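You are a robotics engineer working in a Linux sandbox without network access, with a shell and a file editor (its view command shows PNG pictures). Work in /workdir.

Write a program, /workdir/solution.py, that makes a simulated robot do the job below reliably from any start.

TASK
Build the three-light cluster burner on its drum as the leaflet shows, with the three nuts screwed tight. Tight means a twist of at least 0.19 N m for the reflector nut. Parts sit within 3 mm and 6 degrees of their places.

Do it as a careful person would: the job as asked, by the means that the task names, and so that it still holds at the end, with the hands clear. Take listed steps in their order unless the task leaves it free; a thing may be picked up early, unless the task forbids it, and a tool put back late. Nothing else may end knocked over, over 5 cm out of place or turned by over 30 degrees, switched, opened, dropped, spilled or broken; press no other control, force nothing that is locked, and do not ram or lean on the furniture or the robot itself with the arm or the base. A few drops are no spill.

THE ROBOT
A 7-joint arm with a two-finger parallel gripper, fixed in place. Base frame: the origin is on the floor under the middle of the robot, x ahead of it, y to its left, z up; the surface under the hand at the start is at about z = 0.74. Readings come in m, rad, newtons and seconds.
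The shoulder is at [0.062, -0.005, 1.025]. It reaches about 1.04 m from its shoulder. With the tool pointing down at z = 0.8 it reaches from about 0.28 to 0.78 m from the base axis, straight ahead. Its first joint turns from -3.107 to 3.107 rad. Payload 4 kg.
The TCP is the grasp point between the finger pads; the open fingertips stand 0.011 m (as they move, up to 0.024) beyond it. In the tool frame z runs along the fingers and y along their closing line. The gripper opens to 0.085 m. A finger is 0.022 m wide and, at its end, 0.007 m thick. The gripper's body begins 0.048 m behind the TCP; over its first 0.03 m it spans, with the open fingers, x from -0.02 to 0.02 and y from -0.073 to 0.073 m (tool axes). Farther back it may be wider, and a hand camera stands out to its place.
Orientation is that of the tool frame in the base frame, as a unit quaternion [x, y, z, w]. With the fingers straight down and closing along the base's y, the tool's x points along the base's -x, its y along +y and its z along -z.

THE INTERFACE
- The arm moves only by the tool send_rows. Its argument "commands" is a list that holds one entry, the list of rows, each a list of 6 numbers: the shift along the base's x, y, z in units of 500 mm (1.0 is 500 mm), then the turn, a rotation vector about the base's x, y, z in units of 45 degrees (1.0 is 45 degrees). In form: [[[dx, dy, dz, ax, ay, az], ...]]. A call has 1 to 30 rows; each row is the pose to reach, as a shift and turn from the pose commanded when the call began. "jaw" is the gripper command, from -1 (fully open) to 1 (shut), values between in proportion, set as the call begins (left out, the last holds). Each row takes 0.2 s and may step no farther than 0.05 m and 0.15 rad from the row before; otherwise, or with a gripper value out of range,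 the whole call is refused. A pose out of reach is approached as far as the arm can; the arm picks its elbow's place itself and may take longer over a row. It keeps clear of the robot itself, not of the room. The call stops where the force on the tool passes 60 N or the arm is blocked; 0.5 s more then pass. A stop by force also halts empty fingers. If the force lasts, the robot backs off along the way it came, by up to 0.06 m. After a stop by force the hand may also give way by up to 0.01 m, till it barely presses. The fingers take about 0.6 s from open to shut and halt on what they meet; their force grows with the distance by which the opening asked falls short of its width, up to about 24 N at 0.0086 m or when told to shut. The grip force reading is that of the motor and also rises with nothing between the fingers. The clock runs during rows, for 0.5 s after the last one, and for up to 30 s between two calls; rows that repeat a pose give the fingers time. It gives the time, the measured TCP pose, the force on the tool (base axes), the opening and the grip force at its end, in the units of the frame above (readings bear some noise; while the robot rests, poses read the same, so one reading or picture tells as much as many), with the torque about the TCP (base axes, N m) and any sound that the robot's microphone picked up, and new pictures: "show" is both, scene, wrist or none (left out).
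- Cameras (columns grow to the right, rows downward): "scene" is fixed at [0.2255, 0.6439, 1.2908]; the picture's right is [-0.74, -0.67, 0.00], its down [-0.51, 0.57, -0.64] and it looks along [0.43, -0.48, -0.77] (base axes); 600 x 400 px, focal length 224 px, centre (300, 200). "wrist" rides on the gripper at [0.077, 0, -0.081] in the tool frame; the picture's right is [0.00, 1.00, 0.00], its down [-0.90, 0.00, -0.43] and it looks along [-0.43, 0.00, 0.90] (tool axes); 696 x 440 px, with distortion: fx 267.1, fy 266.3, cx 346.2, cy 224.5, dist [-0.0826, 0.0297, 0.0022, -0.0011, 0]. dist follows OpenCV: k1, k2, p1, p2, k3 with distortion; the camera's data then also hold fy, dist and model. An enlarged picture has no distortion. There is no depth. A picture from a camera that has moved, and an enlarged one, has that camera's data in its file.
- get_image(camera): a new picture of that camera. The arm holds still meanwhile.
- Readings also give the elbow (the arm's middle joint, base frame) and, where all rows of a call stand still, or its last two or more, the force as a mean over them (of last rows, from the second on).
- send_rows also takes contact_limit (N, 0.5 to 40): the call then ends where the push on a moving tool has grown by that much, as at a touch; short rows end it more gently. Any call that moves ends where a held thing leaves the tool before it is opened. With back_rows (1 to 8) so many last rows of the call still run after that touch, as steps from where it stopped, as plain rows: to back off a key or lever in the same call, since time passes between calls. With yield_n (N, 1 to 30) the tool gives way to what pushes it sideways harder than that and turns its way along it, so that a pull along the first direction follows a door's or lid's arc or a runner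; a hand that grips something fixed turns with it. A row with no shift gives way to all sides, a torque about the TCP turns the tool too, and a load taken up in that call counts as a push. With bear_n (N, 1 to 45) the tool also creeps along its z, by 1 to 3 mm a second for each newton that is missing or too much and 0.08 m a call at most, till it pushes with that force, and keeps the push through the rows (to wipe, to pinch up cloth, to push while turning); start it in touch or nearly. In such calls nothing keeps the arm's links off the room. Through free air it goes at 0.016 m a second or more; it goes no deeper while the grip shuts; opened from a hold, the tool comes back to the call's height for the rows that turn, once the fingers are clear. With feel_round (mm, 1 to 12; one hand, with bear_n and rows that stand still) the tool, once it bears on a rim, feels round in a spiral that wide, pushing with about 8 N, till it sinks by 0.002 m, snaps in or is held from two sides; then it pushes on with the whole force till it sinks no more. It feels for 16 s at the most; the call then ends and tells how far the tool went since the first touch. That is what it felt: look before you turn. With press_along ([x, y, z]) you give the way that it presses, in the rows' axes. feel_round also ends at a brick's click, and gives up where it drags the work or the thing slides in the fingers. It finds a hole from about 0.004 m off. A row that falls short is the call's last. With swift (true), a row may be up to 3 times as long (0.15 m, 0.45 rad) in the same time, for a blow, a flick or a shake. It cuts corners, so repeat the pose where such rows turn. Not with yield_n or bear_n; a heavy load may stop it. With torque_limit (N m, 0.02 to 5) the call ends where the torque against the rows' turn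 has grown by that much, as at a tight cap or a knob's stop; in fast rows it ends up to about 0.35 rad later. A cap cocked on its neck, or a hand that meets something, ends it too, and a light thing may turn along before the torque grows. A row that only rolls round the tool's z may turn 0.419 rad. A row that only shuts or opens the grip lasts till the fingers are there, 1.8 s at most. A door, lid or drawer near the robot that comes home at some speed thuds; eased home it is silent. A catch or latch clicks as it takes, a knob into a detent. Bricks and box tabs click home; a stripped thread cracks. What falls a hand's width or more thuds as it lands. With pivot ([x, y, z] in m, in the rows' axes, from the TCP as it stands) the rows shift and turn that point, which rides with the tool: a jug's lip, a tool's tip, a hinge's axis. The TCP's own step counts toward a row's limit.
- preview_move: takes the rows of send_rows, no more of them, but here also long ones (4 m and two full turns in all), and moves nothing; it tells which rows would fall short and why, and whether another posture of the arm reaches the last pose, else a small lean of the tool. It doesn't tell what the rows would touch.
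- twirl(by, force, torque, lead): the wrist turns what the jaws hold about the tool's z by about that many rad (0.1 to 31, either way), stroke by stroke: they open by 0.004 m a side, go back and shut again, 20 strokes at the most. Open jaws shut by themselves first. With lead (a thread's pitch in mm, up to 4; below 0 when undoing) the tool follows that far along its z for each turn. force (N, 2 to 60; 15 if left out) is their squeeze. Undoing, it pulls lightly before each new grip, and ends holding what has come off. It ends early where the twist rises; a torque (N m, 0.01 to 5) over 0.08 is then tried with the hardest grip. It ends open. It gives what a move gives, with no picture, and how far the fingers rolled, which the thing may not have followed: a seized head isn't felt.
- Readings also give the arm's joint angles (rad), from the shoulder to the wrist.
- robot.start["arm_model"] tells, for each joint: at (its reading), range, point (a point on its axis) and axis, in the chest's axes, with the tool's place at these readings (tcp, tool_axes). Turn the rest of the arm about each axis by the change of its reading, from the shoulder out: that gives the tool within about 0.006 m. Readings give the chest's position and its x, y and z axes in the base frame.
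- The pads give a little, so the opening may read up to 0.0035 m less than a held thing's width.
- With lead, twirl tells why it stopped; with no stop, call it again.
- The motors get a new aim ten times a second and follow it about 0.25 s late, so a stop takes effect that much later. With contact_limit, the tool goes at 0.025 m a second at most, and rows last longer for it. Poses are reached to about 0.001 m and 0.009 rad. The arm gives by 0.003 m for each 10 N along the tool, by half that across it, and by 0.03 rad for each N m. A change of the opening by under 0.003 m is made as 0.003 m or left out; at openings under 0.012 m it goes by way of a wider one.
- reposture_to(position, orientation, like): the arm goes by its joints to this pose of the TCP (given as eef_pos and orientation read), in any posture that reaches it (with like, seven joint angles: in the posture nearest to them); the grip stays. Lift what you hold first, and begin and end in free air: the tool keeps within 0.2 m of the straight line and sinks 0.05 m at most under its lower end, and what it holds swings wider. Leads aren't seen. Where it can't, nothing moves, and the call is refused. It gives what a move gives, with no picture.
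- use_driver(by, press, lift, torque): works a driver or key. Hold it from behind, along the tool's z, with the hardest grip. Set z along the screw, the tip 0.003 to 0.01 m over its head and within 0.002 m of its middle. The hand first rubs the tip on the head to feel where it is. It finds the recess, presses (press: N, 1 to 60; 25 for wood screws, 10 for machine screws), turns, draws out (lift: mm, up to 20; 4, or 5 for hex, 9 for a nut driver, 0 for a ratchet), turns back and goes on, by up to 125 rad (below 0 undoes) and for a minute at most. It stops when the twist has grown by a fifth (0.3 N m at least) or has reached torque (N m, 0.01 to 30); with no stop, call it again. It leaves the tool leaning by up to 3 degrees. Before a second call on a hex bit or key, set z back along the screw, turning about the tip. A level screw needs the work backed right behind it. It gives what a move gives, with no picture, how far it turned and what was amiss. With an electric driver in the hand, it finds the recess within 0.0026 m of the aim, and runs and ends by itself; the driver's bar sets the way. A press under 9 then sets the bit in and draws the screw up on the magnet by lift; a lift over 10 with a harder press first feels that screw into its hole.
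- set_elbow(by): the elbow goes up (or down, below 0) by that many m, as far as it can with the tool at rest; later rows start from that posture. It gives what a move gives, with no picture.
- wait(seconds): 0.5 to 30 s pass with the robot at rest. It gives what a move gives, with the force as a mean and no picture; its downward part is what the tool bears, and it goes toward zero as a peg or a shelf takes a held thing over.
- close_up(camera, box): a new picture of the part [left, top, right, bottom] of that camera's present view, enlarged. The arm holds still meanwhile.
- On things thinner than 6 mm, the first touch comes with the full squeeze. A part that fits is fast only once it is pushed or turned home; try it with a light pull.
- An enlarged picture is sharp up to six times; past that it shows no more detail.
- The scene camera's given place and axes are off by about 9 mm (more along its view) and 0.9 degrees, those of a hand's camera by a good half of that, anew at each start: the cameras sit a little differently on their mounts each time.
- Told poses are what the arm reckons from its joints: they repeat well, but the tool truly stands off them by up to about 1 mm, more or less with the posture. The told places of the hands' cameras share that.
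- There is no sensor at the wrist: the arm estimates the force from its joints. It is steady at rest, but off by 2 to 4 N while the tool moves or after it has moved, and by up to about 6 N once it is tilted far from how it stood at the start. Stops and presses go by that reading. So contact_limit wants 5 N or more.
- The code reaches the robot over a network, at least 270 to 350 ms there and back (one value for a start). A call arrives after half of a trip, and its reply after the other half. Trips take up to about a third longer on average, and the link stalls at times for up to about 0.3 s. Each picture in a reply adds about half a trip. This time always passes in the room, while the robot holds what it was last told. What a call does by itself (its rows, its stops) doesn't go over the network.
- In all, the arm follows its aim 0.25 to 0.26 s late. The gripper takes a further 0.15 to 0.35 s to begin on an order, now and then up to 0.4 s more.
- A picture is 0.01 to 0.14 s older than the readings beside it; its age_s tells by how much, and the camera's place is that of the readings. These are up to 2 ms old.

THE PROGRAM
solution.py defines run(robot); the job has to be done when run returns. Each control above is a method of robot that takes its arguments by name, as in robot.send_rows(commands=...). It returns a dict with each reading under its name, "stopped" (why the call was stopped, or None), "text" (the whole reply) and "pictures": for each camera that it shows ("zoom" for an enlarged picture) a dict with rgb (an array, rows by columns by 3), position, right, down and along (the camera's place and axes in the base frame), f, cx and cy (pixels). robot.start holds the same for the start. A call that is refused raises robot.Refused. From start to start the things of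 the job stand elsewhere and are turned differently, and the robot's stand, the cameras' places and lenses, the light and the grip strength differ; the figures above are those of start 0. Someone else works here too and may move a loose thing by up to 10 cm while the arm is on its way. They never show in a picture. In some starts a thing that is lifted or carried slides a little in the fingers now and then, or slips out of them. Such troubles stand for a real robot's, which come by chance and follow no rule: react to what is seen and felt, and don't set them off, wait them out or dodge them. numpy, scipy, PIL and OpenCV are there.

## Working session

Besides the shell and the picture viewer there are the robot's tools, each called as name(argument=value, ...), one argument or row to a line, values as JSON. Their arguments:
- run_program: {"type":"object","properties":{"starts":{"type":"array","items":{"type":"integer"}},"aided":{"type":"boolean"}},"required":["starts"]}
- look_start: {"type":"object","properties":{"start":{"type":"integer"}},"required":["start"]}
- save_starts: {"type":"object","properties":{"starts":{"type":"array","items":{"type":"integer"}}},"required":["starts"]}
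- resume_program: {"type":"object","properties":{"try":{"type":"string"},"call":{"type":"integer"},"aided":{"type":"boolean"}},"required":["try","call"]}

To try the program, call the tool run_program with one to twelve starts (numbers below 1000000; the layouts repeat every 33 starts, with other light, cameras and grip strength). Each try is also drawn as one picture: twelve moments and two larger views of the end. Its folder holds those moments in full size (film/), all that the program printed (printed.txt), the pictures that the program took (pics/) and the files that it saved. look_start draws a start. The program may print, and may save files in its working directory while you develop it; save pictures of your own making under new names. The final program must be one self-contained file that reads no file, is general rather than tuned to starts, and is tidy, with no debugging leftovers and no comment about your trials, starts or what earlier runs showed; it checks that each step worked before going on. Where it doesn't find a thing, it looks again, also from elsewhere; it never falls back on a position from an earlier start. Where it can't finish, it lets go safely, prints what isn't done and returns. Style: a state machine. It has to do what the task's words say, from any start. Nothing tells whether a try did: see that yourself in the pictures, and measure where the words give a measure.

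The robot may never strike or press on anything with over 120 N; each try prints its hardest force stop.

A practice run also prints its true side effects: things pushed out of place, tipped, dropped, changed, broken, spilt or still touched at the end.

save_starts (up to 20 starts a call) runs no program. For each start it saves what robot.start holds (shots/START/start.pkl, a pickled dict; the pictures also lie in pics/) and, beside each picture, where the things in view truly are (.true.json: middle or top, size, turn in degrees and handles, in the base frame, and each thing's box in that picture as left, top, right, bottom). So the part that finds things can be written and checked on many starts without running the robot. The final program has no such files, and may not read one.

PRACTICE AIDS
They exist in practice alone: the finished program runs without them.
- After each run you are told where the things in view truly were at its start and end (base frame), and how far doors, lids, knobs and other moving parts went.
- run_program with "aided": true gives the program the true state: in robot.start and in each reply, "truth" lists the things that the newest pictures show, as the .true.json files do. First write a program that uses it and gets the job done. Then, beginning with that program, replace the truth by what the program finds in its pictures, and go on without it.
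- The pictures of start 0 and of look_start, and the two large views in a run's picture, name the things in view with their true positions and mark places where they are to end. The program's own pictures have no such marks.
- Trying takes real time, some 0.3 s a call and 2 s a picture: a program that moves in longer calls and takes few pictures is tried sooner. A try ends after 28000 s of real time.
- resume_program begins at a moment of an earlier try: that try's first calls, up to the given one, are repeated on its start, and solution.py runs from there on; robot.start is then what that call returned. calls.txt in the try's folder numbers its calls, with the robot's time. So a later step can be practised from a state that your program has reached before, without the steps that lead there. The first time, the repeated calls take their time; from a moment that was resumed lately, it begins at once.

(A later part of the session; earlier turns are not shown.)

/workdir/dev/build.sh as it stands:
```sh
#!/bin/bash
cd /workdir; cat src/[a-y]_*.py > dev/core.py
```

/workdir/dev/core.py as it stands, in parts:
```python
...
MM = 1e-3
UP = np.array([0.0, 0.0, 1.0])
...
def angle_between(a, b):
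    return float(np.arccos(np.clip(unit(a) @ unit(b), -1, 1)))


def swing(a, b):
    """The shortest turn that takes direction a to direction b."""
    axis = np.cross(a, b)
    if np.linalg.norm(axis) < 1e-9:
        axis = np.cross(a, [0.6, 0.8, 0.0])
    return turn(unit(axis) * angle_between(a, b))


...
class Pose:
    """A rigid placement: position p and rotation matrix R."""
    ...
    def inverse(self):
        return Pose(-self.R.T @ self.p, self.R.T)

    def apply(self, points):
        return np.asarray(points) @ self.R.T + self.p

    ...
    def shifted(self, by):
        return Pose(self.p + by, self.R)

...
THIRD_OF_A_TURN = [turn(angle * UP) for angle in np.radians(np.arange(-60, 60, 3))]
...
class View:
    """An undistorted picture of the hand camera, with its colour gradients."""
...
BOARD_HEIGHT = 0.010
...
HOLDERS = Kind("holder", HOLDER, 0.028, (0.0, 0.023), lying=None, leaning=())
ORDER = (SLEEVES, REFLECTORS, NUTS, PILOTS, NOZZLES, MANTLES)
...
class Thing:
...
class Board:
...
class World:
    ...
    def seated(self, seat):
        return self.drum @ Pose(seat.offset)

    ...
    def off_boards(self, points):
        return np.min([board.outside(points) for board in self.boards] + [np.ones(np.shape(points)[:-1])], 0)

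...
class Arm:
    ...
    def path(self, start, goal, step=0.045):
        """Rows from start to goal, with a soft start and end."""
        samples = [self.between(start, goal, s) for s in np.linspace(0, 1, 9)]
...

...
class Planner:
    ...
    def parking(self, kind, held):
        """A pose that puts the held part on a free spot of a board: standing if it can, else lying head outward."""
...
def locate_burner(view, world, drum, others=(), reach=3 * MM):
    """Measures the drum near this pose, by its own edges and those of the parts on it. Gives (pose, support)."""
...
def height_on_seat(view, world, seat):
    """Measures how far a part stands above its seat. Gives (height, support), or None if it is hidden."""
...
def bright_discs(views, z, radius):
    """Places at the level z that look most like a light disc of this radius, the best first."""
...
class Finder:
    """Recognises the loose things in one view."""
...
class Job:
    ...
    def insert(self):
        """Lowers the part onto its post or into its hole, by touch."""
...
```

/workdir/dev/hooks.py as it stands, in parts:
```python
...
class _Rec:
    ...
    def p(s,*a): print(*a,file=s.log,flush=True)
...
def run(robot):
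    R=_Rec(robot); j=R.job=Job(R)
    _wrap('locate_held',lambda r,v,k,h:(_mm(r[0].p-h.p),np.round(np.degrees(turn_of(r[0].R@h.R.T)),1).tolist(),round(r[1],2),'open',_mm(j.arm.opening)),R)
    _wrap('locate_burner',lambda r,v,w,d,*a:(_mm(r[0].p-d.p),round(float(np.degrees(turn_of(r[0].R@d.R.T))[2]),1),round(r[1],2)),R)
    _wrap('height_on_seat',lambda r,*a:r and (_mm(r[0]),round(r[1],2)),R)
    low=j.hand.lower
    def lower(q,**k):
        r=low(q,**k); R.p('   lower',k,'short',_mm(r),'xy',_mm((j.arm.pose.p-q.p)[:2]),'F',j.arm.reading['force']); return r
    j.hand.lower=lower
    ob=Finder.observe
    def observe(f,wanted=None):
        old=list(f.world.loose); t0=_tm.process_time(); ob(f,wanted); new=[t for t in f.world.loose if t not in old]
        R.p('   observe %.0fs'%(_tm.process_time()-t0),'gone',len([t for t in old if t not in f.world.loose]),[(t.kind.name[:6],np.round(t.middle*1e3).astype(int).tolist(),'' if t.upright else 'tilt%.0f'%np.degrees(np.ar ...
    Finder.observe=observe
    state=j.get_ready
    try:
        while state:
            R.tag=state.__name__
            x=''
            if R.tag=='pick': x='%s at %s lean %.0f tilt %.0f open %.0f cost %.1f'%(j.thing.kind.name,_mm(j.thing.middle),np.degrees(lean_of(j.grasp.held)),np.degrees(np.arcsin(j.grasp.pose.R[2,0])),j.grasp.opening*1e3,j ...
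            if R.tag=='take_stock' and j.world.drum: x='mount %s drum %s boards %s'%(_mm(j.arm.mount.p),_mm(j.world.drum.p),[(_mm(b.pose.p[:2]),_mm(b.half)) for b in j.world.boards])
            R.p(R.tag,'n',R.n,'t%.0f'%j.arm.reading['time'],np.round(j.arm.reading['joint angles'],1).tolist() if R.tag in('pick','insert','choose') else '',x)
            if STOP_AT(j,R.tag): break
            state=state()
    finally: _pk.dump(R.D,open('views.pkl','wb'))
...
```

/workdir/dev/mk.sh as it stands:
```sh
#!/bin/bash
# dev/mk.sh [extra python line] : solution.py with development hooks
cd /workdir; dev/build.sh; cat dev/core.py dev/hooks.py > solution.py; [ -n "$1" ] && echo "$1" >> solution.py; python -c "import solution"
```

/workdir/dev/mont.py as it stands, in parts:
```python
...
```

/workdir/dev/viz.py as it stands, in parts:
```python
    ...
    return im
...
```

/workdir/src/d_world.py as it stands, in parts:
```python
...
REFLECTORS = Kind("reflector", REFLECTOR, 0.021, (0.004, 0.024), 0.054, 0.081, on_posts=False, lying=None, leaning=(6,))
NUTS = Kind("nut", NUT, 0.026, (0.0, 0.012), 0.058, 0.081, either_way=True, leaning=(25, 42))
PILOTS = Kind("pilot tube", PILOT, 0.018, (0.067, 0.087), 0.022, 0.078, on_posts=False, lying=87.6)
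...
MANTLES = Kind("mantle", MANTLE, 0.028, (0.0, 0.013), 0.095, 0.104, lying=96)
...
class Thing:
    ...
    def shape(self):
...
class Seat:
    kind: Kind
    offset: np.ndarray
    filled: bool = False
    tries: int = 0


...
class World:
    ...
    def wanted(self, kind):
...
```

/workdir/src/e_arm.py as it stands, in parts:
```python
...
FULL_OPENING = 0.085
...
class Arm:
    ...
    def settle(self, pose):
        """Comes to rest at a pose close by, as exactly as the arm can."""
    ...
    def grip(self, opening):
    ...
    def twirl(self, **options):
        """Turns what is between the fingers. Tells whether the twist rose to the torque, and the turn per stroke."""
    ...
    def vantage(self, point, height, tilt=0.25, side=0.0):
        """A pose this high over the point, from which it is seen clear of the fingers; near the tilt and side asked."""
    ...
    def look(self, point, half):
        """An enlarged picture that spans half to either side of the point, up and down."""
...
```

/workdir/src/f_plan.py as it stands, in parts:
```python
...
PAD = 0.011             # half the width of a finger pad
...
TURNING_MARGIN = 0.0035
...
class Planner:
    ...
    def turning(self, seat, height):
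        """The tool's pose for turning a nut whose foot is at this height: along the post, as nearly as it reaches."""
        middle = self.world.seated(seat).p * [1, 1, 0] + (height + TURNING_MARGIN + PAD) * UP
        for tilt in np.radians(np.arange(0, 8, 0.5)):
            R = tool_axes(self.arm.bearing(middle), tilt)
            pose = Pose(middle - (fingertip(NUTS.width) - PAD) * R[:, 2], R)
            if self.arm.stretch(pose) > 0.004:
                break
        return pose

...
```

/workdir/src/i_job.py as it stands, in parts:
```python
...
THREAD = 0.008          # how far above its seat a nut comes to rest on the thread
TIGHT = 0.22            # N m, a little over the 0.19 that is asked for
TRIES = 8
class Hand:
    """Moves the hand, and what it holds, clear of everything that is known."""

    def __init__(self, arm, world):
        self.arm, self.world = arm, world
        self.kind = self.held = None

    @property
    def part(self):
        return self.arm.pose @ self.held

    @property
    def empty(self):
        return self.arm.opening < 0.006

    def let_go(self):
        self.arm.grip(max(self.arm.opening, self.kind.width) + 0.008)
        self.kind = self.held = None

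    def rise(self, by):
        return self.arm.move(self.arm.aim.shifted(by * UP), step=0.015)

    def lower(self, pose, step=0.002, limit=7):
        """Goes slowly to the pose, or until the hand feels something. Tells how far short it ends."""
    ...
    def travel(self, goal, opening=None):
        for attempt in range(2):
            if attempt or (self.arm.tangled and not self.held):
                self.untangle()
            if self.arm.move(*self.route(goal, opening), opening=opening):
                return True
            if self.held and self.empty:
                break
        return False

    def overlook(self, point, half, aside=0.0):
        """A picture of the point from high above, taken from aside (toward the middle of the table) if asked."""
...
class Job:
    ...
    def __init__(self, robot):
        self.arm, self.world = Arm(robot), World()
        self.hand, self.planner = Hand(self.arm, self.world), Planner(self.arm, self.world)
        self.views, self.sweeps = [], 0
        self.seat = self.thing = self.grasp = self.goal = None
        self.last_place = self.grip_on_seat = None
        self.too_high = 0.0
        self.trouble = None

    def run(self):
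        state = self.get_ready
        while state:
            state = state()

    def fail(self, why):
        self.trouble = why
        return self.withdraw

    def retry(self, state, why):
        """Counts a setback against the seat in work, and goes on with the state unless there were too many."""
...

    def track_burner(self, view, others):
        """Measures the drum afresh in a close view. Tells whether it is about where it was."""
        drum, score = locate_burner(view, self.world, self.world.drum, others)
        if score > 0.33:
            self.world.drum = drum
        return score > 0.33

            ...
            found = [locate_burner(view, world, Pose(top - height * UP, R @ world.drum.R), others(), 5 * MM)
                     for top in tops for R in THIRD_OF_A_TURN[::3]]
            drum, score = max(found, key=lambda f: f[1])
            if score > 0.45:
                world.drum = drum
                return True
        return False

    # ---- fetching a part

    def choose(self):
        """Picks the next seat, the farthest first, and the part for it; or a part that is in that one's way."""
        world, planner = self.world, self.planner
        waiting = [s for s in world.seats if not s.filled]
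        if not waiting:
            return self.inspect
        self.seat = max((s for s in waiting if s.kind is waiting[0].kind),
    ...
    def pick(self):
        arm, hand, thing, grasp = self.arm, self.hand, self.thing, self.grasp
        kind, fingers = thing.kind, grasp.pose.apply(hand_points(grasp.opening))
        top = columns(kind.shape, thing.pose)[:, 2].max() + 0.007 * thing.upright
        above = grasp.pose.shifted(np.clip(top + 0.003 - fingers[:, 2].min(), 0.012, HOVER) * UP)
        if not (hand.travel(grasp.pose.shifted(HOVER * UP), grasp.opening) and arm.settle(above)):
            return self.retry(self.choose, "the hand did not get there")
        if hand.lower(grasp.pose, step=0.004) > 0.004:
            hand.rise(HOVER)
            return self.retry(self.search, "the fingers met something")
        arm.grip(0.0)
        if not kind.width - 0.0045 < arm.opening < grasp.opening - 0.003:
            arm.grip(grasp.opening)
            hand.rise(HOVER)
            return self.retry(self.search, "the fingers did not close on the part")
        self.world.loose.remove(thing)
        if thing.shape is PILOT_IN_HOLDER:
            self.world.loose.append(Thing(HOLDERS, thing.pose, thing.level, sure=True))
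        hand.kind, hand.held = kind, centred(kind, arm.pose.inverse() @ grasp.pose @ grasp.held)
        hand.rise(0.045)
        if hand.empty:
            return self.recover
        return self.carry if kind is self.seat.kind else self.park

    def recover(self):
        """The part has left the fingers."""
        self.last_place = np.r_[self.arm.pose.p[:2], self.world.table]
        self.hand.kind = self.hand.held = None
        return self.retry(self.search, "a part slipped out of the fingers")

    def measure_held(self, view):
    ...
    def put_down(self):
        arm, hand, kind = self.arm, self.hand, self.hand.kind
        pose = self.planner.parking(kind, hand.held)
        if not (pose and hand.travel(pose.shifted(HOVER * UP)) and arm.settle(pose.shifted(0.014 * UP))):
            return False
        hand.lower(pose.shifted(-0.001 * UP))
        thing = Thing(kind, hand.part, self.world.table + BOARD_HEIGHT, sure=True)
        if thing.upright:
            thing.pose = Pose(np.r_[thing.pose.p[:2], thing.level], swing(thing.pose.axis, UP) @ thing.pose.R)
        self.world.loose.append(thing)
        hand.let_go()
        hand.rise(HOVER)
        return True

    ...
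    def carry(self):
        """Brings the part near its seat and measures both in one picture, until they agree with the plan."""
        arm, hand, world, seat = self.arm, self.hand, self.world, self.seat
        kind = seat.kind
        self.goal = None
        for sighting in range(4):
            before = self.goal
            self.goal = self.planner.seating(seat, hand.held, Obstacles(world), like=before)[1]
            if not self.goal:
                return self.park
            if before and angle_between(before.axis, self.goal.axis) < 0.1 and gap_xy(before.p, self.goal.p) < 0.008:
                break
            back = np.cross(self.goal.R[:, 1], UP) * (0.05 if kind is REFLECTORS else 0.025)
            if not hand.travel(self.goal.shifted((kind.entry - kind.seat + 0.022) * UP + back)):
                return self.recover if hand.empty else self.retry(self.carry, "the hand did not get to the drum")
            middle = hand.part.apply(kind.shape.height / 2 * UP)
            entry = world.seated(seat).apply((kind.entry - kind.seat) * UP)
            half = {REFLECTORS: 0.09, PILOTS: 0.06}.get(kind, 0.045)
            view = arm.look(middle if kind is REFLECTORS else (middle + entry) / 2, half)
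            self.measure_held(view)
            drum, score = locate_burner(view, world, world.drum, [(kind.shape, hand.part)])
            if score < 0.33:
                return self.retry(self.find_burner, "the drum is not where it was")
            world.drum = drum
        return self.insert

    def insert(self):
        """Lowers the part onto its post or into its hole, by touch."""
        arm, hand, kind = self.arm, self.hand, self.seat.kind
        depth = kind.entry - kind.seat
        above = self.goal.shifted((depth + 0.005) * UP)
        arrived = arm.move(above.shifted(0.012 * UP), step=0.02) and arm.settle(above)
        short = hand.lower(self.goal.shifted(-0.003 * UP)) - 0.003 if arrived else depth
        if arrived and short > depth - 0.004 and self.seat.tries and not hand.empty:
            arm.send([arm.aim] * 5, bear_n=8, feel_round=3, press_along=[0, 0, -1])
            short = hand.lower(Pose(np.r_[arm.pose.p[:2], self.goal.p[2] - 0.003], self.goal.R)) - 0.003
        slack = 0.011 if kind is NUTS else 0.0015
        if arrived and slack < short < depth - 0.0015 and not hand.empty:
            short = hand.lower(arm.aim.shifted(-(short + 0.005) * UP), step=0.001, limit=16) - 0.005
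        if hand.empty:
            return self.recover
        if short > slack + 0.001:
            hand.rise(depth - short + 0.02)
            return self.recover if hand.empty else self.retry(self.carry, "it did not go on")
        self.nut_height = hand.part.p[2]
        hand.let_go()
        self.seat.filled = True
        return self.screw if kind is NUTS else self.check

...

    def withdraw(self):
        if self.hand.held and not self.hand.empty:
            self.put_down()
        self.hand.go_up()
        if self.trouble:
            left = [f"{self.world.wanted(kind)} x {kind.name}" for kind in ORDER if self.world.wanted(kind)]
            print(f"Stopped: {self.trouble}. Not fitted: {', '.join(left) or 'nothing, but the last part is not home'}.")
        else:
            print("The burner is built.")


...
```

```bash
cd /workdir && cat > dev/ld.py <<'E'
import sys; sys.path.insert(0,'/workdir/dev')
from viz import *
import core
KINDS={k.name:k for k in ORDER+(HOLDERS,)}
def P(x): return x and Pose(*x)
def world_of(st):
    w=World(); w.table=st['table']; w.drum=P(st['drum']); w.boards=[Board(P(p),h) for p,h in st['boards']]
    w.loose=[Thing(KINDS[n],P(p),l,s,0,su) for n,p,l,s,su in st['loose']]
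    for s,f in zip(w.seats,st['filled']): s.filled=f
    return w
def view_of(d,dist=None):
    pic=dict(d['pic']); pic['rgb']=cv2.imdecode(pic['rgb'],1)
    return View(pic,d['opening'],P(d['mount']),dist or d.get('dist') or 0.15)
def load(run): return pickle.load(open(f'/workdir/runs/{run}/views.pkl','rb'))
E
cat > dev/k1.py <<'E'
from ld import *
for run in sys.argv[1:]:
    out=[]
    for d in load(run):
        if d['tag']!='check': continue
        w=world_of(d['state']); seat=w.seats[d['state']['seat']]
        v=view_of(d); v=view_of(d,np.linalg.norm(w.seated(seat).p-v.camera.p))
        a=height_on_seat(v,w,seat)
        bare=replace(w,seats=[s for s in w.seats if s is not seat])
        dr,sc=locate_burner(v,bare,w.drum,[(seat.kind.shape,w.seated(seat))])
        sh=(dr.p-w.drum.p)[:2]*1e3
        w.drum=dr; b=height_on_seat(v,w,seat)
        f=lambda r: r and '%.1f/%.2f'%(r[0]*1e3,r[1])
        out.append('%s %s>%s d%.1f,%.1f/%.2f'%(seat.kind.name[:3],f(a),f(b),*sh,sc))
    print(run,' | '.join(out))
E
dev/build.sh; cd dev; python k1.py 015_start11 015_start24 015_start30 015_start27
```

```text
015_start11 spa 0.5/0.80>0.3/0.81 d0.0,-0.2/0.77 | spa -0.7/0.78>-0.3/0.78 d-0.0,0.0/0.79 | spa 0.7/0.87>0.9/0.88 d-0.5,0.2/0.80 | ref 0.3/0.76>0.2/0.76 d0.4,-0.5/0.77 | nut -0.2/0.69>-0.1/0.70 d-0.8,-0.6/0.66 | nut 0.0/0.78>-0.3/0.78 d-0.4,0.2/0.70 | nut 0.1/0.72>0.1/0.73 d-0.8,-0.5/0.73 | pil -0.6/0.79>-0.1/0.77 d-0.2,-0.3/0.65 | noz 0.1/0.63>0.2/0.64 d0.2,0.0/0.71 | noz 0.5/0.61>0.3/0.60 d-0.1,0.1/0.70 | noz 0.2/0.61>-0.1/0.61 d0.1,-1.2/0.66 | man -0.4/0.69>-0.6/0.69 d-0.0,-0.3/0.71 | man -0.4/0.74>-0.3/0.73 d0.0,-0.6/0.70 | man -0.1/0.68>0.4/0.68 d-0.2,-0.0/0.71
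015_start24 spa -0.4/0.71>-0.5/0.71 d-0.2,0.1/0.69 | spa -2.3/0.85>-1.3/0.84 d-0.2,-0.1/0.78 | spa 0.4/0.80>0.9/0.82 d-0.3,-0.1/0.78 | ref 0.6/0.71>0.7/0.71 d-0.2,-0.3/0.63 | nut -0.4/0.74>-0.4/0.74 d0.1,0.2/0.66 | nut 0.0/0.68>-0.5/0.69 d-0.3,-0.1/0.70 | nut -0.0/0.72>-0.2/0.72 d-0.1,-0.2/0.71 | pil -1.9/0.78>-1.7/0.78 d-0.1,0.2/0.57 | noz 0.1/0.61>-0.2/0.61 d-0.3,-0.0/0.66 | noz 0.2/0.60>0.2/0.60 d-0.0,-0.0/0.69 | noz 0.5/0.54>0.6/0.54 d0.2,-0.1/0.68 | man -1.1/0.68>-1.1/0.68 d0.2,-0.0/0.63 | man -0.8/0.71>-0.9/0.71 d-0.2,0.2/0.64 | man -0.5/0.57>-0.5/0.57 d0.2,-0.2/0.67
015_start30 spa 0.2/0.76>0.2/0.76 d-0.0,-0.3/0.75 | spa -0.4/0.77>-0.4/0.76 d0.1,-0.1/0.70 | spa -0.6/0.80>-0.4/0.81 d0.2,-0.2/0.79 | ref 0.1/0.77>-0.0/0.77 d-0.1,-0.5/0.72 | nut 0.8/0.71>-0.2/0.72 d-0.6,0.2/0.65 | nut 0.5/0.70>-0.0/0.71 d-0.3,0.9/0.66 | nut -0.1/0.75>-0.0/0.75 d0.2,-0.1/0.65 | pil -1.6/0.76>-1.8/0.81 d0.6,-0.5/0.57 | noz 0.2/0.63>0.3/0.63 d-0.0,0.4/0.69 | noz 0.1/0.66>0.1/0.66 d0.1,-0.1/0.67 | noz 0.2/0.56>0.1/0.56 d-0.0,-0.1/0.73 | man -0.7/0.71>-0.5/0.71 d-0.1,0.3/0.69 | man -0.6/0.70>-0.8/0.70 d-0.3,-0.1/0.67 | man -0.1/0.56>-0.3/0.56 d-0.2,-0.2/0.70
015_start27 spa -0.7/0.73>-0.6/0.74 d0.1,-0.1/0.72 | spa -0.2/0.81>-0.3/0.82 d-0.0,-0.2/0.80 | spa 0.1/0.78>1.2/0.79 d-0.2,-0.1/0.78 | ref 0.5/0.73>0.0/0.74 d-0.3,-0.3/0.67 | nut 1.0/0.09>-1.4/0.07 d1.6,-1.3/0.07 | nut 23.8/0.06>23.5/0.10 d1.6,1.1/0.06 | nut 10.9/0.75>10.9/0.75 d-0.0,-0.4/0.69 | nut 9.6/0.74>10.0/0.74 d-0.3,-0.2/0.68 | nut 2.5/0.19>1.2/0.19 d1.1,1.0/0.11 | nut 10.1/0.18>18.0/0.19 d-1.1,2.0/0.12
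```

```bash
cd /workdir && python - <<'E'
def sub(path,old,new):
    s=open(path).read(); assert s.count(old)==1,(path,old,s.count(old)); open(path,'w').write(s.replace(old,new))
J='src/i_job.py'
sub('src/d_world.py','''    filled: bool = False
''','''    filled: bool = False
    tight: bool = False
''')
sub(J,'''    @property
    def empty(self):
        return self.arm.opening < 0.006
''','''    @property
    def load(self):
        return [(self.kind.shape, self.part)] if self.held else []

    @property
    def empty(self):
        return not self.held or self.arm.opening < self.kind.width - 0.0065
''')
sub(J,'''        for attempt in range(2):
            if attempt or (self.arm.tangled and not self.held):''','''        for attempt in range(2 if goal else 0):
            if attempt or (self.arm.tangled and not self.held):''')
sub(J,'''        for attempt in range(2):
            if attempt or arm.tangled:''','''        for attempt in range(2 if pose else 0):
            if attempt or arm.tangled:''')
sub(J,'''        state = self.get_ready
        while state:
            state = state()
''','''        state = self.get_ready
        while state:
            try:
                state = state()
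            except self.arm.robot.Refused as refusal:
                state = None if state == self.withdraw else self.fail(f"the robot refused a call ({refusal})")
''')
s=open(J).read()
a=s.index('    def track_burner('); b=s.index('    # ---- fetching a part')
s=s[:a]+'''    def track_burner(self, view, doubtful=None):
        """Measures the drum afresh in a close view, not trusting the doubtful seat. Tells whether it is there."""
        world = self.world
        trusted = replace(world, seats=[s for s in world.seats if s is not doubtful])
        screens = [(doubtful.kind.shape, world.seated(doubtful))] if doubtful else self.hand.load
        drum, score = locate_burner(view, trusted, world.drum, screens)
        if score > 0.33:
            world.drum = drum
        return score > 0.33

    def find_burner(self, then):
        """Looks from above for the drum, which is not where it was, and then goes on with the given state."""
        world = self.world
        height, radius = (0.034, 0.059) if world.wanted(REFLECTORS) else (0.058, 0.070)
        for aside in (0.0, 0.16):
            top = world.drum.apply(height * UP)
            view = self.hand.overlook(top, 0.19, aside)
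            found = [locate_burner(view, world, Pose(place - height * UP, R @ world.drum.R), self.hand.load, 5 * MM)
                     for place in [top] + bright_discs([view], top[2], radius) for R in THIRD_OF_A_TURN[::3]]
            drum, score = max(found, key=lambda f: f[1])
            if score > 0.45:
                world.drum = drum
                return self.retry(then, "the drum had to be found again")
        return self.fail("the drum was lost from sight")

'''+s[b:]
s=s.replace('''        self.last_place = np.r_[self.arm.pose.p[:2], self.world.table]
        self.hand.kind = self.hand.held = None
        return self.retry(self.search, "a part slipped out of the fingers")
''','''        self.last_place = np.r_[self.arm.pose.p[:2], self.world.table]
        self.hand.let_go()
        return self.retry(self.search, "a part slipped out of the fingers")
''')
s=s.replace('''            drum, score = locate_burner(view, world, world.drum, [(kind.shape, hand.part)])
            if score < 0.33:
                return self.retry(self.find_burner, "the drum is not where it was")
            world.drum = drum
        return self.insert
''','''            if not self.track_burner(view):
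                return self.find_burner(self.carry)
        return self.insert
''')
a=s.index('''        if hand.empty:
            return self.recover
        if short > slack''')
b=s.index('    def withdraw(self):')
s=s[:a]+'''        if short > slack + 0.001 and not hand.empty:
            hand.rise(depth - short + 0.02)
            if not hand.empty:
                return self.retry(self.carry, "it did not go on")
        slipped = hand.empty
        hand.let_go()
        seat.filled, self.too_high = True, short
        self.grip_on_seat = self.world.seated(seat).inverse() @ self.goal
        return self.screw if kind is NUTS and not slipped else self.step_back

    def turning_pose(self):
        return self.planner.turning(self.seat, min(self.too_high, THREAD))

    def regrip_nut(self):
        """Brings the open fingers round the nut again, from straight above."""
        arm, hand = self.arm, self.hand
        if not hand.travel(self.turning_pose().shifted(0.04 * UP), NUTS.width + 0.010):
            return self.retry(self.check, "the hand did not get to the drum")
        if not self.track_burner(arm.look(self.world.seated(self.seat).p, 0.045), self.seat):
            return self.find_burner(self.check)
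        pose = self.turning_pose()
        if not arm.settle(pose.shifted(0.016 * UP)) or hand.lower(pose) > 0.004:
            return self.retry(self.step_back, "the fingers met something")
        return self.tighten

    def screw(self):
        """Goes on from where the nut was let go, if the hand stands well there."""
        arm, pose = self.arm, self.turning_pose()
        if arm.tangled or angle_between(arm.pose.axis, pose.axis) > 0.08 or abs(arm.pose.p[2] - pose.p[2]) > 0.006:
            self.hand.rise(0.02)
            return self.regrip_nut
        arm.settle(Pose(pose.p, swing(arm.pose.axis, pose.axis) @ arm.pose.R))
        return self.tighten

    def tighten(self):
        """Runs the nut down until the twist rises, then turns on with the hardest grip."""
        arm, seat = self.arm, self.seat
        lowest = self.planner.turning(seat, 0.0).p[2]
        for by in (31, 31, 31, 8) if self.too_high > 0.002 else (8,):
            seat.tight, pace = arm.twirl(by=by, force=15, torque=TIGHT, lead=PITCH)
            if arm.pose.p[2] < lowest - 0.001:
                self.hand.rise(lowest - arm.pose.p[2])
            if seat.tight or pace < 2:
                break
        if seat.tight or pace > 0.1:
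            arm.twirl(by=1.5, force=60, torque=0.45)
            seat.tight = seat.tight or arm.twirl(by=1.0, force=60, torque=TIGHT)[0]
        return self.step_back

    def step_back(self):
        kind = self.seat.kind
        if self.arm.opening < kind.width + 0.004:
            self.arm.grip(kind.width + 0.008)
        self.hand.rise(min(kind.shape.height, 0.03) + 0.02)
        return self.check

    def check(self):
        """Sees whether the part sits on its seat, from a second place if it does not seem to."""
        arm, world, seat = self.arm, self.world, self.seat
        kind, score = seat.kind, None
        middle = world.seated(seat).apply(0.7 * kind.shape.height * UP)
        for tilt in (0.0, 0.7):
            if tilt or np.linalg.norm(arm.pose.p - middle) > 0.1:
                self.hand.travel(arm.vantage(middle, 0.11, tilt), FULL_OPENING)
            view = arm.look(middle, kind.shape.radius + 0.03)
            if not self.track_burner(view, seat):
                continue
            self.too_high, score = height_on_seat(view, world, seat) or (0.0, 0.0)
            if score > 0.4 and self.too_high < (0.006 if kind is PILOTS else 0.002):
                self.sweeps = 0
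                if kind is NUTS and not seat.tight and seat.tries < 2:
                    return self.retry(self.regrip_nut, "no twist was felt")
                return self.choose
        if score is None:
            return self.find_burner(self.check)
        if score < 0.3:
            seat.filled, self.last_place = False, middle
            return self.retry(self.search, "it is not on its seat")
        return self.retry(self.regrip_nut if kind is NUTS else self.press_home, "it sits too high")

    def press_home(self):
        arm, hand, kind = self.arm, self.hand, self.seat.kind
        pose = (self.world.seated(self.seat) @ self.grip_on_seat).shifted(self.too_high * UP)
        if hand.travel(pose.shifted(0.05 * UP), kind.width + 0.010) and hand.lower(pose, step=0.004) < 0.004:
            arm.grip(0.0)
            hand.lower(arm.aim.shifted(-(self.too_high + 0.003) * UP), step=0.001, limit=18)
        return self.step_back

    # ---- the end

    def inspect(self):
        """Sees from two sides whether the parts that stand free are all still there."""
        arm, world = self.arm, self.world
        middle, views = world.drum.apply(0.1 * UP), []
        for side in (0.8, -0.8):
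            if self.hand.travel(arm.vantage(middle, 0.12, 0.3, side), FULL_OPENING):
                views.append(arm.look(middle, 0.08))
        views = [view for view in views if self.track_burner(view)]
        if not views:
            return self.find_burner(self.inspect)
        for seat in (s for s in world.seats if s.kind in (PILOTS, MANTLES)):
            scores = [found[1] for view in views if (found := height_on_seat(view, world, seat))]
            if scores and max(scores) < 0.3:
                self.seat, seat.filled, self.last_place = seat, False, middle
                return self.retry(self.search, "it is no longer on its seat")
        return self.withdraw

'''+s[b:]
s=s.replace('''        arm, hand, kind = self.arm, self.hand, self.seat.kind
        depth = kind.entry - kind.seat
''','''        arm, hand, seat = self.arm, self.hand, self.seat
        kind = seat.kind
        depth = kind.entry - kind.seat
''').replace("short > depth - 0.004 and self.seat.tries and","short > depth - 0.004 and seat.tries and")
s=s.replace('''        if self.hand.held and not self.hand.empty:
            self.put_down()''','''        if not self.hand.empty:
            self.put_down()''')
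s=s.replace('''        else:
            print("The burner is built.")''','''        elif not all(seat.tight for seat in self.world.seats if seat.kind is NUTS):
            print("The burner is built, but the twist of a nut could not be confirmed.")
        else:
            print("The burner is built.")''')
s=s.replace('''TIGHT = 0.22 ''','''PITCH = 1.5             # mm
TIGHT = 0.22 ''')
s=s.replace("self.last_place = self.grip_on_seat = None","self.last_place = self.grip_on_seat = None")
open(J,'w').write(s)
sub('src/f_plan.py','''        """The tool's pose for turning a nut whose foot is at this height: along the post, as nearly as it reaches."""
        middle = self.world.seated(seat).p * [1, 1, 0] + (height + TURNING_MARGIN + PAD) * UP
''','''        """The tool's pose for turning a nut this high over its seat: along the post, as nearly as it reaches."""
        middle = self.world.seated(seat).p + (height + TURNING_MARGIN + PAD) * UP
''')
sub(J,'''        self.arm.grip(max(self.arm.opening, self.kind.width) + 0.008)''','''        self.arm.grip(max(self.arm.opening, self.kind.width) + 0.008)''')
E
sed -n '/def insert/,/def turning_pose/p' src/i_job.py; grep -n "hand.empty\|self.empty" src/i_job.py
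```

```text
    def insert(self):
        """Lowers the part onto its post or into its hole, by touch."""
        arm, hand, seat = self.arm, self.hand, self.seat
        kind = seat.kind
        depth = kind.entry - kind.seat
        above = self.goal.shifted((depth + 0.005) * UP)
        arrived = arm.move(above.shifted(0.012 * UP), step=0.02) and arm.settle(above)
        short = hand.lower(self.goal.shifted(-0.003 * UP)) - 0.003 if arrived else depth
        if arrived and short > depth - 0.004 and seat.tries and not hand.empty:
            arm.send([arm.aim] * 5, bear_n=8, feel_round=3, press_along=[0, 0, -1])
            short = hand.lower(Pose(np.r_[arm.pose.p[:2], self.goal.p[2] - 0.003], self.goal.R)) - 0.003
        slack = 0.011 if kind is NUTS else 0.0015
        if arrived and slack < short < depth - 0.0015 and not hand.empty:
            short = hand.lower(arm.aim.shifted(-(short + 0.005) * UP), step=0.001, limit=16) - 0.005
        if short > slack + 0.001 and not hand.empty:
            hand.rise(depth - short + 0.02)
            if not hand.empty:
                return self.retry(self.carry, "it did not go on")
        slipped = hand.empty
        hand.let_go()
        seat.filled, self.too_high = True, short
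        self.grip_on_seat = self.world.seated(seat).inverse() @ self.goal
        return self.screw if kind is NUTS and not slipped else self.step_back

    def turning_pose(self):
84:            if self.held and self.empty:
270:        if hand.empty:
290:            return self.recover if hand.empty else self.fail("there is no place to put a part down")
323:                return self.recover if hand.empty else self.retry(self.carry, "the hand did not get to the drum")
341:        if arrived and short > depth - 0.004 and seat.tries and not hand.empty:
345:        if arrived and slack < short < depth - 0.0015 and not hand.empty:
347:        if short > slack + 0.001 and not hand.empty:
349:            if not hand.empty:
351:        slipped = hand.empty
455:        if not self.hand.empty:
```

```bash
cd /workdir && python - <<'E'
def sub(path,old,new):
    s=open(path).read(); assert s.count(old)==1,(path,old,s.count(old)); open(path,'w').write(s.replace(old,new))
J='src/i_job.py'
sub(J,'''        pose = self.planner.parking(kind, hand.held)
        if not (pose and hand.travel(''','''        pose = self.planner.parking(kind, hand.held) or self.grasp.pose
        if not (hand.travel(''')
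sub(J,'''        thing = Thing(kind, hand.part, self.world.table + BOARD_HEIGHT, sure=True)
''','''        level = self.world.table + BOARD_HEIGHT * (self.world.off_boards(hand.part.p) < 0)
        thing = Thing(kind, hand.part, level, sure=True)
''')
sub('dev/hooks.py','''    ob=Finder.observe
''','''    un=j.hand.untangle
    def untangle():
        f=lambda: (np.round(j.arm.reading['joint angles'],1).tolist(),'t%.0f'%j.arm.reading['time'])
        a=f(); un(); R.p('   untangle',a,f())
    j.hand.untangle=untangle
    ob=Finder.observe
''')
sub('dev/hooks.py',"j.hand.lower=lower","j.hand.lower=lower\n    rt=j.retry\n    def retry(st,why):\n        R.p('   RETRY',why); return rt(st,why)\n    j.retry=retry")
E
dev/mk.sh && python -m pyflakes dev/core.py
```

```text
python3.13: No module named pyflakes
```

run_program(
  starts=[27,26,28,0,22,13],
  aided=true,
)

```text
start 27: the program ran to its end; ended at 1790 s after 550 calls; force stops 0; side effects: none; picture: runs/020_start27/film.png
truly, at the start (base frame, m): cluster drum middle [0.611, 0.367, 0.78], turned -80.0 degrees; spacer sleeve middle [0.646, 0.774, 0.76], turned -24.0 degrees; clay nozzle middle [0.533, 0.223, 0.766], turned -31.0 degrees; round mantle middle [0.658, 0.201, 0.77], turned -90.0 degrees; spacer sleeve middle [0.523, 0.613, 0.76], turned 132.0 degrees; clay nozzle middle [0.479, 0.093, 0.766], turned -70.0 degrees; round mantle middle [0.658, 0.121, 0.77], turned -90.0 degrees; spacer sleeve middle [0.502, 0.545, 0.76], turned -16.0 degrees; clay nozzle middle [0.525, -0.006, 0.766], turned -77.0 degrees; round mantle middle [0.666, -0.127, 0.753], turned -153.0 degrees; enamel reflector middle [0.672, 0.584, 0.762], turned 120.0 degrees; pilot tube middle [0.651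, 0.737, 0.797], turned -95.0 degrees; reflector nut middle [0.457, 0.008, 0.756], turned 144.0 degrees; reflector nut middle [0.618, 0.191, 0.756], turned 87.0 degrees; reflector nut middle [0.543, 0.17, 0.756], turned -113.0 degrees; cluster burner parts board middle [0.578, 0.122, 0.745], turned -90.0 degrees
truly, at the end (base frame, m): cluster drum middle [0.612, 0.367, 0.78], turned -80.0 degrees; clay nozzle middle [0.579, 0.402, 0.828], turned -69.0 degrees; round mantle middle [0.579, 0.401, 0.855], turned -116.0 degrees; spacer sleeve middle [0.579, 0.402, 0.784], turned 117.0 degrees; clay nozzle middle [0.594, 0.325, 0.829], turned -49.0 degrees; round mantle middle [0.654, 0.375, 0.855], turned -68.0 degrees; clay nozzle middle [0.654, 0.375, 0.828], turned -43.0 degrees; round mantle middle [0.609, 0.339, 0.852], turned 155.0 degrees; enamel reflector middle [0.609, 0.367, 0.806], turned 160.0 degrees; pilot tube middle [0.609, 0.367, 0.809], turned -68.0 degrees; reflector nut middle [0.579, 0.402, 0.804], turned 137.0 degrees; reflector nut middle [0.654, 0.375, 0.804], turned 93.0 degrees; reflector nut middle [0.593, 0.324, 0.804], turned -109.0 degrees; cluster burner parts board middle [0.603, 0.646, 0.757], turned -95.0 degrees
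spacer sleeve: a pilot tube was put down for now
pilot tube: a part is not where it was
pilot tube: a part slipped out of the fingers
pilot tube: a part is not where it was
pilot tube: a pilot tube was put down for now
pilot tube: a part is not where it was
mantle: a mantle was put down for now
mantle: it is not on its seat
Stopped: no mantle was found. Not fitted: 1 x mantle.

start 26: the program ran to its end; ended at 1433 s after 363 calls; force stops 0; side effects: none; picture: runs/020_start26/film.png
truly, at the start (base frame, m): cluster drum middle [0.598, 0.433, 0.78], turned -163.0 degrees; spacer sleeve middle [0.597, 0.74, 0.76], turned 32.0 degrees; clay nozzle middle [0.495, 0.178, 0.766], turned -23.0 degrees; round mantle middle [0.6, 0.274, 0.77], turned 110.0 degrees; spacer sleeve middle [0.438, 0.61, 0.76], turned 52.0 degrees; clay nozzle middle [0.502, 0.094, 0.766], turned -85.0 degrees; round mantle middle [0.553, 0.208, 0.77], turned 1.0 degrees; spacer sleeve middle [0.432, 0.752, 0.76], turned 127.0 degrees; clay nozzle middle [0.425, 0.205, 0.766], turned -140.0 degrees; round mantle middle [0.64, 0.063, 0.77], turned -171.0 degrees; enamel reflector middle [0.584, 0.63, 0.762], turned -92.0 degrees; pilot tube middle [0.61, 0.786, 0.797], turned -90.0 degrees; reflector nut middle [0.632, 0.166, 0.756], turned 42.0 degrees; reflector nut middle [0.412, 0.258, 0.756], turned 36.0 degrees; reflector nut middle [0.426, 0.062, 0.756], turned 44.0 degrees
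truly, at the end (base frame, m): cluster drum middle [0.601, 0.432, 0.78], turned -159.0 degrees; round mantle middle [0.616, 0.392, 0.855], turned 148.0 degrees; round mantle middle [0.629, 0.471, 0.855], turned 16.0 degrees; round mantle middle [0.555, 0.442, 0.855], turned -130.0 degrees; enamel reflector middle [0.6, 0.435, 0.806], turned -160.0 degrees; pilot tube middle [0.6, 0.435, 0.809], turned -108.0 degrees; reflector nut middle [0.629, 0.47, 0.804], turned 57.0 degrees; reflector nut middle [0.555, 0.442, 0.804], turned 2.0 degrees; reflector nut middle [0.616, 0.392, 0.804], turned 95.0 degrees; cluster burner parts board middle [0.569, 0.691, 0.757], turned -90.0 degrees; cluster burner parts board middle [0.544, 0.18, 0.745], turned -93.0 degrees; cluster burner leaflet middle [0.917, 0.474, 0.873], turned -99.0 degrees
spacer sleeve: a part is not where it was
spacer sleeve: a part is not where it was
spacer sleeve: a part is not where it was
spacer sleeve: a part is not where it was
nut: no twist was felt
The burner is built.

start 28: the program ran to its end; ended at 462 s after 197 calls; force stops 0; side effects: none; picture: runs/020_start28/film.png
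truly, at the start (base frame, m): cluster drum middle [0.581, 0.38, 0.78], turned 118.0 degrees; spacer sleeve middle [0.628, 0.772, 0.76], turned -4.0 degrees; clay nozzle middle [0.529, 0.029, 0.766], turned 93.0 degrees; round mantle middle [0.58, 0.225, 0.77], turned 116.0 degrees; spacer sleeve middle [0.412, 0.695, 0.76], turned 75.0 degrees; clay nozzle middle [0.593, 0.169, 0.766], turned 48.0 degrees; round mantle middle [0.625, 0.12, 0.77], turned -90.0 degrees; spacer sleeve middle [0.433, 0.594, 0.76], turned 24.0 degrees; clay nozzle middle [0.504, 0.142, 0.766], turned 20.0 degrees; round mantle middle [0.615, 0.056, 0.77], turned 145.0 degrees; enamel reflector middle [0.537, 0.597, 0.762], turned 176.0 degrees; pilot tube middle [0.565, 0.735, 0.797], turned -92.0 degrees; reflector nut middle [0.493, 0.21, 0.756], turned 3.0 degrees; reflector nut middle [0.456, -0.005, 0.756], turned 164.0 degrees; reflector nut middle [0.406, 0.17, 0.756], turned -169.0 degrees; cluster burner parts board middle [0.521, 0.642, 0.757], turned -92.0 degrees
truly, at the end (base frame, m): spacer sleeve middle [0.628, 0.772, 0.76], turned -4.0 degrees; cluster burner parts board middle [0.521, 0.642, 0.757], turned -92.0 degrees
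spacer sleeve: the fingers did not close on the part
spacer sleeve: a pilot tube was put down for now
spacer sleeve: the fingers met something
spacer sleeve: the fingers met something
spacer sleeve: the fingers met something
spacer sleeve: the fingers met something
spacer sleeve: the fingers met something
spacer sleeve: the fingers met something
spacer sleeve: the fingers met something
spacer sleeve: the fingers met something
Stopped: the fingers met something. Not fitted: 1 x spacer sleeve, 1 x reflector, 3 x nut, 1 x pilot tube, 3 x nozzle, 3 x mantle.

start 0: the program ran to its end; ended at 1295 s after 342 calls; force stops 0; side effects: none; picture: runs/020_start0/film.png
truly, at the start (base frame, m): cluster drum middle [0.461, 0.368, 0.78], turned -86.0 degrees; spacer sleeve middle [0.341, 0.652, 0.76], turned -16.0 degrees; clay nozzle middle [0.371, 0.165, 0.766], turned -2.0 degrees; round mantle middle [0.456, 0.18, 0.77], turned 107.0 degrees; spacer sleeve middle [0.381, 0.612, 0.76], turned -151.0 degrees; clay nozzle middle [0.317, -0.005, 0.766], turned -147.0 degrees; round mantle middle [0.309, 0.213, 0.77], turned 124.0 degrees; spacer sleeve middle [0.379, 0.573, 0.76], turned -175.0 degrees; clay nozzle middle [0.404, 0.019, 0.766], turned 126.0 degrees; round mantle middle [0.569, -0.107, 0.753], turned -108.0 degrees; enamel reflector middle [0.512, 0.579, 0.762], turned 5.0 degrees; pilot tube middle [0.483, 0.737, 0.797], turned -86.0 degrees; reflector nut middle [0.355, 0.2, 0.756], turned -90.0 degrees; reflector nut middle [0.328, 0.137, 0.756], turned 102.0 degrees; reflector nut middle [0.539, 0.225, 0.756], turned 112.0 degrees; cluster burner parts board middle [0.445, 0.12, 0.745], turned -90.0 degrees
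truly, at the end (base frame, m): cluster drum middle [0.461, 0.368, 0.78], turned -86.0 degrees; round mantle middle [0.504, 0.371, 0.855], turned 122.0 degrees; round mantle middle [0.433, 0.407, 0.855], turned 157.0 degrees; round mantle middle [0.438, 0.327, 0.855], turned 30.0 degrees; enamel reflector middle [0.459, 0.368, 0.806], turned 33.0 degrees; pilot tube middle [0.458, 0.368, 0.809], turned -125.0 degrees; reflector nut middle [0.437, 0.327, 0.804], turned -9.0 degrees; reflector nut middle [0.432, 0.406, 0.804], turned 150.0 degrees; reflector nut middle [0.504, 0.371, 0.804], turned 109.0 degrees; cluster burner parts board middle [0.445, 0.12, 0.745], turned -90.0 degrees; cluster burner parts board middle [0.449, 0.64, 0.757], turned -86.0 degrees
pilot tube: it did not go on
The burner is built.

start 22: the program ran to its end; ended at 1258 s after 338 calls; force stops 0; side effects: none; picture: runs/020_start22/film.png
truly, at the start (base frame, m): cluster drum middle [0.458, 0.347, 0.78], turned -88.0 degrees; spacer sleeve middle [0.603, 0.628, 0.75], turned -87.0 degrees; clay nozzle middle [0.383, 0.077, 0.766], turned 37.0 degrees; round mantle middle [0.509, 0.166, 0.77], turned 39.0 degrees; spacer sleeve middle [0.321, 0.666, 0.76], turned 156.0 degrees; clay nozzle middle [0.307, -0.007, 0.766], turned 104.0 degrees; round mantle middle [0.502, 0.117, 0.77], turned 13.0 degrees; spacer sleeve middle [0.384, 0.488, 0.76], turned -90.0 degrees; clay nozzle middle [0.315, 0.055, 0.766], turned -22.0 degrees; round mantle middle [0.513, -0.05, 0.77], turned 68.0 degrees; enamel reflector middle [0.485, 0.55, 0.762], turned -90.0 degrees; pilot tube middle [0.485, 0.685, 0.797], turned -90.0 degrees; reflector nut middle [0.437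, 0.089, 0.756], turned -55.0 degrees; reflector nut middle [0.374, 0.133, 0.756], turned -50.0 degrees; reflector nut middle [0.436, 0.014, 0.756], turned 147.0 degrees; cluster burner parts board middle [0.445, 0.59, 0.757], turned -90.0 degrees
truly, at the end (base frame, m): cluster drum middle [0.458, 0.347, 0.78], turned -88.0 degrees; round mantle middle [0.431, 0.386, 0.855], turned 65.0 degrees; round mantle middle [0.434, 0.306, 0.855], turned 38.0 degrees; round mantle middle [0.501, 0.349, 0.855], turned 119.0 degrees; enamel reflector middle [0.455, 0.346, 0.806], turned -87.0 degrees; pilot tube middle [0.455, 0.347, 0.809], turned -111.0 degrees; reflector nut middle [0.501, 0.349, 0.804], turned -53.0 degrees; reflector nut middle [0.433, 0.306, 0.804], turned -48.0 degrees; reflector nut middle [0.43, 0.386, 0.804], turned -155.0 degrees; cluster burner parts board middle [0.445, 0.59, 0.757], turned -90.0 degrees; cluster burner parts board middle [0.438, 0.048, 0.745], turned -79.0 degrees
spacer sleeve: a part is not where it was
The burner is built.

start 13: the program ran to its end; ended at 1627 s after 532 calls; force stops 0; side effects: none; picture: runs/020_start13/film.png
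truly, at the start (base frame, m): cluster drum middle [0.527, 0.381, 0.78], turned -80.0 degrees; spacer sleeve middle [0.504, 0.788, 0.75], turned -75.0 degrees; clay nozzle middle [0.384, 0.211, 0.766], turned 79.0 degrees; round mantle middle [0.535, 0.219, 0.77], turned -77.0 degrees; spacer sleeve middle [0.373, 0.649, 0.76], turned 159.0 degrees; clay nozzle middle [0.36, 0.104, 0.766], turned 92.0 degrees; round mantle middle [0.409, 0.002, 0.77], turned 97.0 degrees; spacer sleeve middle [0.364, 0.725, 0.76], turned 109.0 degrees; clay nozzle middle [0.603, 0.223, 0.766], turned -155.0 degrees; round mantle middle [0.583, 0.08, 0.77], turned 50.0 degrees; enamel reflector middle [0.535, 0.6, 0.762], turned -90.0 degrees; pilot tube middle [0.535, 0.735, 0.797], turned -90.0 degrees; reflector nut middle [0.47, 0.118, 0.756], turned -144.0 degrees; reflector nut middle [0.423, 0.05, 0.756], turned -44.0 degrees; reflector nut middle [0.516, 0.157, 0.756], turned -133.0 degrees; cluster burner parts board middle [0.497, 0.126, 0.745], turned -87.0 degrees
truly, at the end (base frame, m): cluster drum middle [0.527, 0.382, 0.78], turned -80.0 degrees; clay nozzle middle [0.494, 0.417, 0.828], turned 138.0 degrees; round mantle middle [0.57, 0.39, 0.855], turned -67.0 degrees; clay nozzle middle [0.569, 0.39, 0.828], turned 114.0 degrees; round mantle middle [0.514, 0.343, 0.855], turned 132.0 degrees; clay nozzle middle [0.51, 0.339, 0.828], turned -139.0 degrees; round mantle middle [0.494, 0.417, 0.855], turned 122.0 degrees; enamel reflector middle [0.524, 0.381, 0.806], turned -80.0 degrees; pilot tube middle [0.524, 0.381, 0.809], turned -110.0 degrees; reflector nut middle [0.569, 0.389, 0.804], turned -135.0 degrees; reflector nut middle [0.508, 0.338, 0.804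], turned -94.0 degrees; reflector nut middle [0.494, 0.417, 0.804], turned -82.0 degrees; cluster burner parts board middle [0.495, 0.64, 0.757], turned -90.0 degrees
spacer sleeve: it did not go on
spacer sleeve: it did not go on
reflector: it did not go on
nut: it did not go on
nut: it did not go on
pilot tube: it did not go on
nozzle: it did not go on
nozzle: it did not go on
nozzle: it did not go on
mantle: it did not go on
mantle: it did not go on
mantle: it did not go on
mantle: it is not on its seat
Stopped: no mantle was found. Not fitted: 1 x mantle.
```

```bash
cd /workdir; grep -vE "^   (observe|twirl)" runs/020_start13/log.txt | cut -c1-210 | sed -n '1,75p' | sed "s/np.float64//g; s/'time: [0-9.]*', //; s/'joint angles.*//"
```

```text
get_ready n 0 t0  
   untangle ([-0.8, 0.8, -1.7, 1.6, 0.8, 1.7, 2.3], 't0') ([0.0, 0.0, -0.2, 2.0, 0.0, 0.4, -0.0], 't9')
survey n 2 t9  
find_drum n 28 t45  
take_stock n 42 t73  mount [2.0, 9.4, 3.4] drum [523.1, 381.5, 739.8] boards [([495.0, 641.0], [135.0, 139.0]), ([496.6, 126.5], [140.0, 134.7])]
choose n 42 t73 [0.9, 0.8, 0.6, 1.1, -0.5, 1.4, -1.4] 
approach n 42 t73  
pick n 44 t108 [1.2, 1.2, 0.2, 0.5, -0.2, 1.4, 0.1] spacer sleeve at [372.7, 649.9, 759.8] lean 3 tilt 3 open 34 cost 0.1
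   lower {'step': 0.004} short -0.5 xy [0.2, -0.7] F [0.8, -1.3, 1.7]
carry n 50 t122  
   locate_held ([-3.1, -0.3, -0.8], [0.1, 0.1, -0.0], (0.63), 'open', 20.1)
   locate_burner ([0.3, -0.2, 0.0], 0.0, 0.78)
insert n 52 t126 [0.8, 0.8, 0.3, 1.2, -0.2, 1.1, 0.2] 
   call 57 send_rows {'contact_limit': 7} | ['force: [-1.1, -1.6, 0.0]', 'opening: 0.0201', 'grasp_force: 42.1', 
   lower {} short 49.1 xy [-1.0, -0.4] F [-1.1, -1.6, 0.0]
   RETRY it did not go on
carry n 58 t136  
   locate_held ([-0.0, 0.0, 0.0], [-0.1, 0.0, 0.0], (0.63), 'open', 20.1)
   locate_burner ([-0.0, 0.1, 0.0], -0.0, 0.77)
insert n 60 t138 [0.8, 0.9, 0.3, 1.1, -0.2, 1.1, 0.2] 
   call 65 send_rows {'contact_limit': 7} | ['force: [0.2, -1.3, 2.7]', 'opening: 0.0201', 'grasp_force: 41.8', 
   lower {} short 49.6 xy [-0.2, -0.3] F [0.2, -1.3, 2.7]
   call 66 send_rows {'bear_n': 8, 'feel_round': 3, 'press_along': [0, 0, -1]} | ['force: [0.1, -0.9, 3.0]', 'mean force: [-0.67, -1.97, 4.67]', 'opening: 0.0201', 'grasp_force: 41.6', 'joint ang
   lower {} short 3.5 xy [0.1, 0.0] F [-1.4, -2.0, 8.0]
step_back n 68 t156  
check n 69 t158  
   locate_burner ([-0.0, -0.2, 0.0], 0.1, 0.75)
   height_on_seat (-0.3, 0.74)
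choose n 70 t158 [0.8, 0.9, 0.2, 1.1, -0.2, 1.1, 0.1] 
approach n 70 t158  
pick n 72 t163 [1.2, 1.2, 0.2, 0.5, -0.2, 1.2, 0.0] spacer sleeve at [363.3, 725.6, 759.8] lean 15 tilt 15 open 34 cost 0.3
   lower {'step': 0.004} short -0.2 xy [-0.0, -0.4] F [-0.8, -0.5, 0.4]
carry n 79 t178  
   locate_held ([-2.6, -0.3, -1.4], [0.0, -0.3, 0.0], (0.71), 'open', 19.5)
   locate_burner ([-0.1, 0.2, 0.0], -0.1, 0.84)
insert n 81 t181 [0.9, 0.6, 0.2, 1.6, -0.2, 0.7, 0.1] 
   call 84 send_rows {'contact_limit': 7} | ['force: [-1.5, -1.1, 0.6]', 'opening: 0.0195', 'grasp_force: 41.9', 
   lower {} short 48.7 xy [-1.0, -0.6] F [-1.5, -1.1, 0.6]
   RETRY it did not go on
carry n 85 t189  
   locate_held ([-0.0, 0.0, -0.0], [-0.1, -0.0, 0.0], (0.74), 'open', 19.5)
   locate_burner ([0.1, -0.0, 0.0], -0.0, 0.84)
insert n 87 t191 [0.9, 0.6, 0.2, 1.6, -0.2, 0.6, 0.1] 
   call 92 send_rows {'contact_limit': 7} | ['force: [-1.2, -0.2, 1.3]', 'opening: 0.0195', 'grasp_force: 41.5', 
   lower {} short 48.6 xy [-1.1, -0.4] F [-1.2, -0.2, 1.3]
   call 93 send_rows {'bear_n': 8, 'feel_round': 3, 'press_along': [0, 0, -1]} | ['force: [-1.6, -2.0, 0.9]', 'mean force: [-1.61, -1.36, 3.76]', 'opening: 0.0195', 'grasp_force: 41.6', 'joint an
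   call 94 send_rows {'contact_limit': 7} | ['force: [-1.4, -2.1, 0.5]', 'opening: 0.0195', 'grasp_force: 41.2', 
   lower {} short 3.7 xy [0.0, -0.1] F [-1.4, -2.1, 0.5]
step_back n 95 t208  
check n 96 t210  
   locate_burner ([-0.1, -0.1, 0.0], -0.1, 0.79)
   height_on_seat (-0.3, 0.75)
choose n 97 t210 [0.9, 0.7, 0.2, 1.6, -0.2, 0.6, 0.1] 
approach n 97 t210  
pick n 99 t215 [1.3, 1.4, 0.6, 0.5, -0.1, 0.8, -0.8] spacer sleeve at [503.5, 789.0, 749.8] lean 45 tilt 45 open 34 cost 2.2
   lower {'step': 0.004} short 0.2 xy [-0.7, -0.1] F [-1.5, 1.5, 1.0]
carry n 106 t230  
   locate_held ([-2.5, -0.2, -1.8], [-0.5, 0.0, -0.0], (0.82), 'open', 19.2)
   locate_burner ([-0.2, 0.3, 0.0], 0.0, 0.8)
insert n 108 t235 [0.7, 0.5, 0.1, 2.3, 0.3, -0.5, -0.2] 
   call 113 send_rows {'contact_limit': 7} | ['force: [-1.5, 1.7, -0.3]', 'opening: 0.0192', 'grasp_force: 41.8', 
   lower {} short 48.1 xy [0.0, -0.2] F [-1.5, 1.7, -0.3]
   lower {'step': 0.001, 'limit': 16} short 4.6 xy [-1.0, -1.2] F [-7.2, -4.0, 9.9]
step_back n 116 t258  
check n 117 t260  
   locate_burner ([0.2, -0.1, 0.0], -0.1, 0.79)
   height_on_seat (1.0, 0.87)
choose n 118 t260 [0.7, 0.6, 0.1, 2.2, 0.3, -0.5, -0.2] 
approach n 118 t260  
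pick n 120 t265 [0.9, 1.2, -0.0, 0.5, 0.1, 1.3, -0.3] reflector at [534.7, 600.8, 761.8] lean 12 tilt 12 open 35 cost 0.2
   lower {'step': 0.004} short 0.2 xy [0.4, -0.5] F [-1.3, -0.5, 0.8]
carry n 127 t280  
   locate_held ([-2.3, -0.4, -1.6], [0.0, 0.1, 0.1], (0.73), 'open', 20.8)
   locate_burner ([0.2, 0.2, 0.0], -0.2, 0.54)
insert n 129 t284 [0.6, 0.6, -0.2, 1.6, 0.1, 0.7, 0.1] 
```

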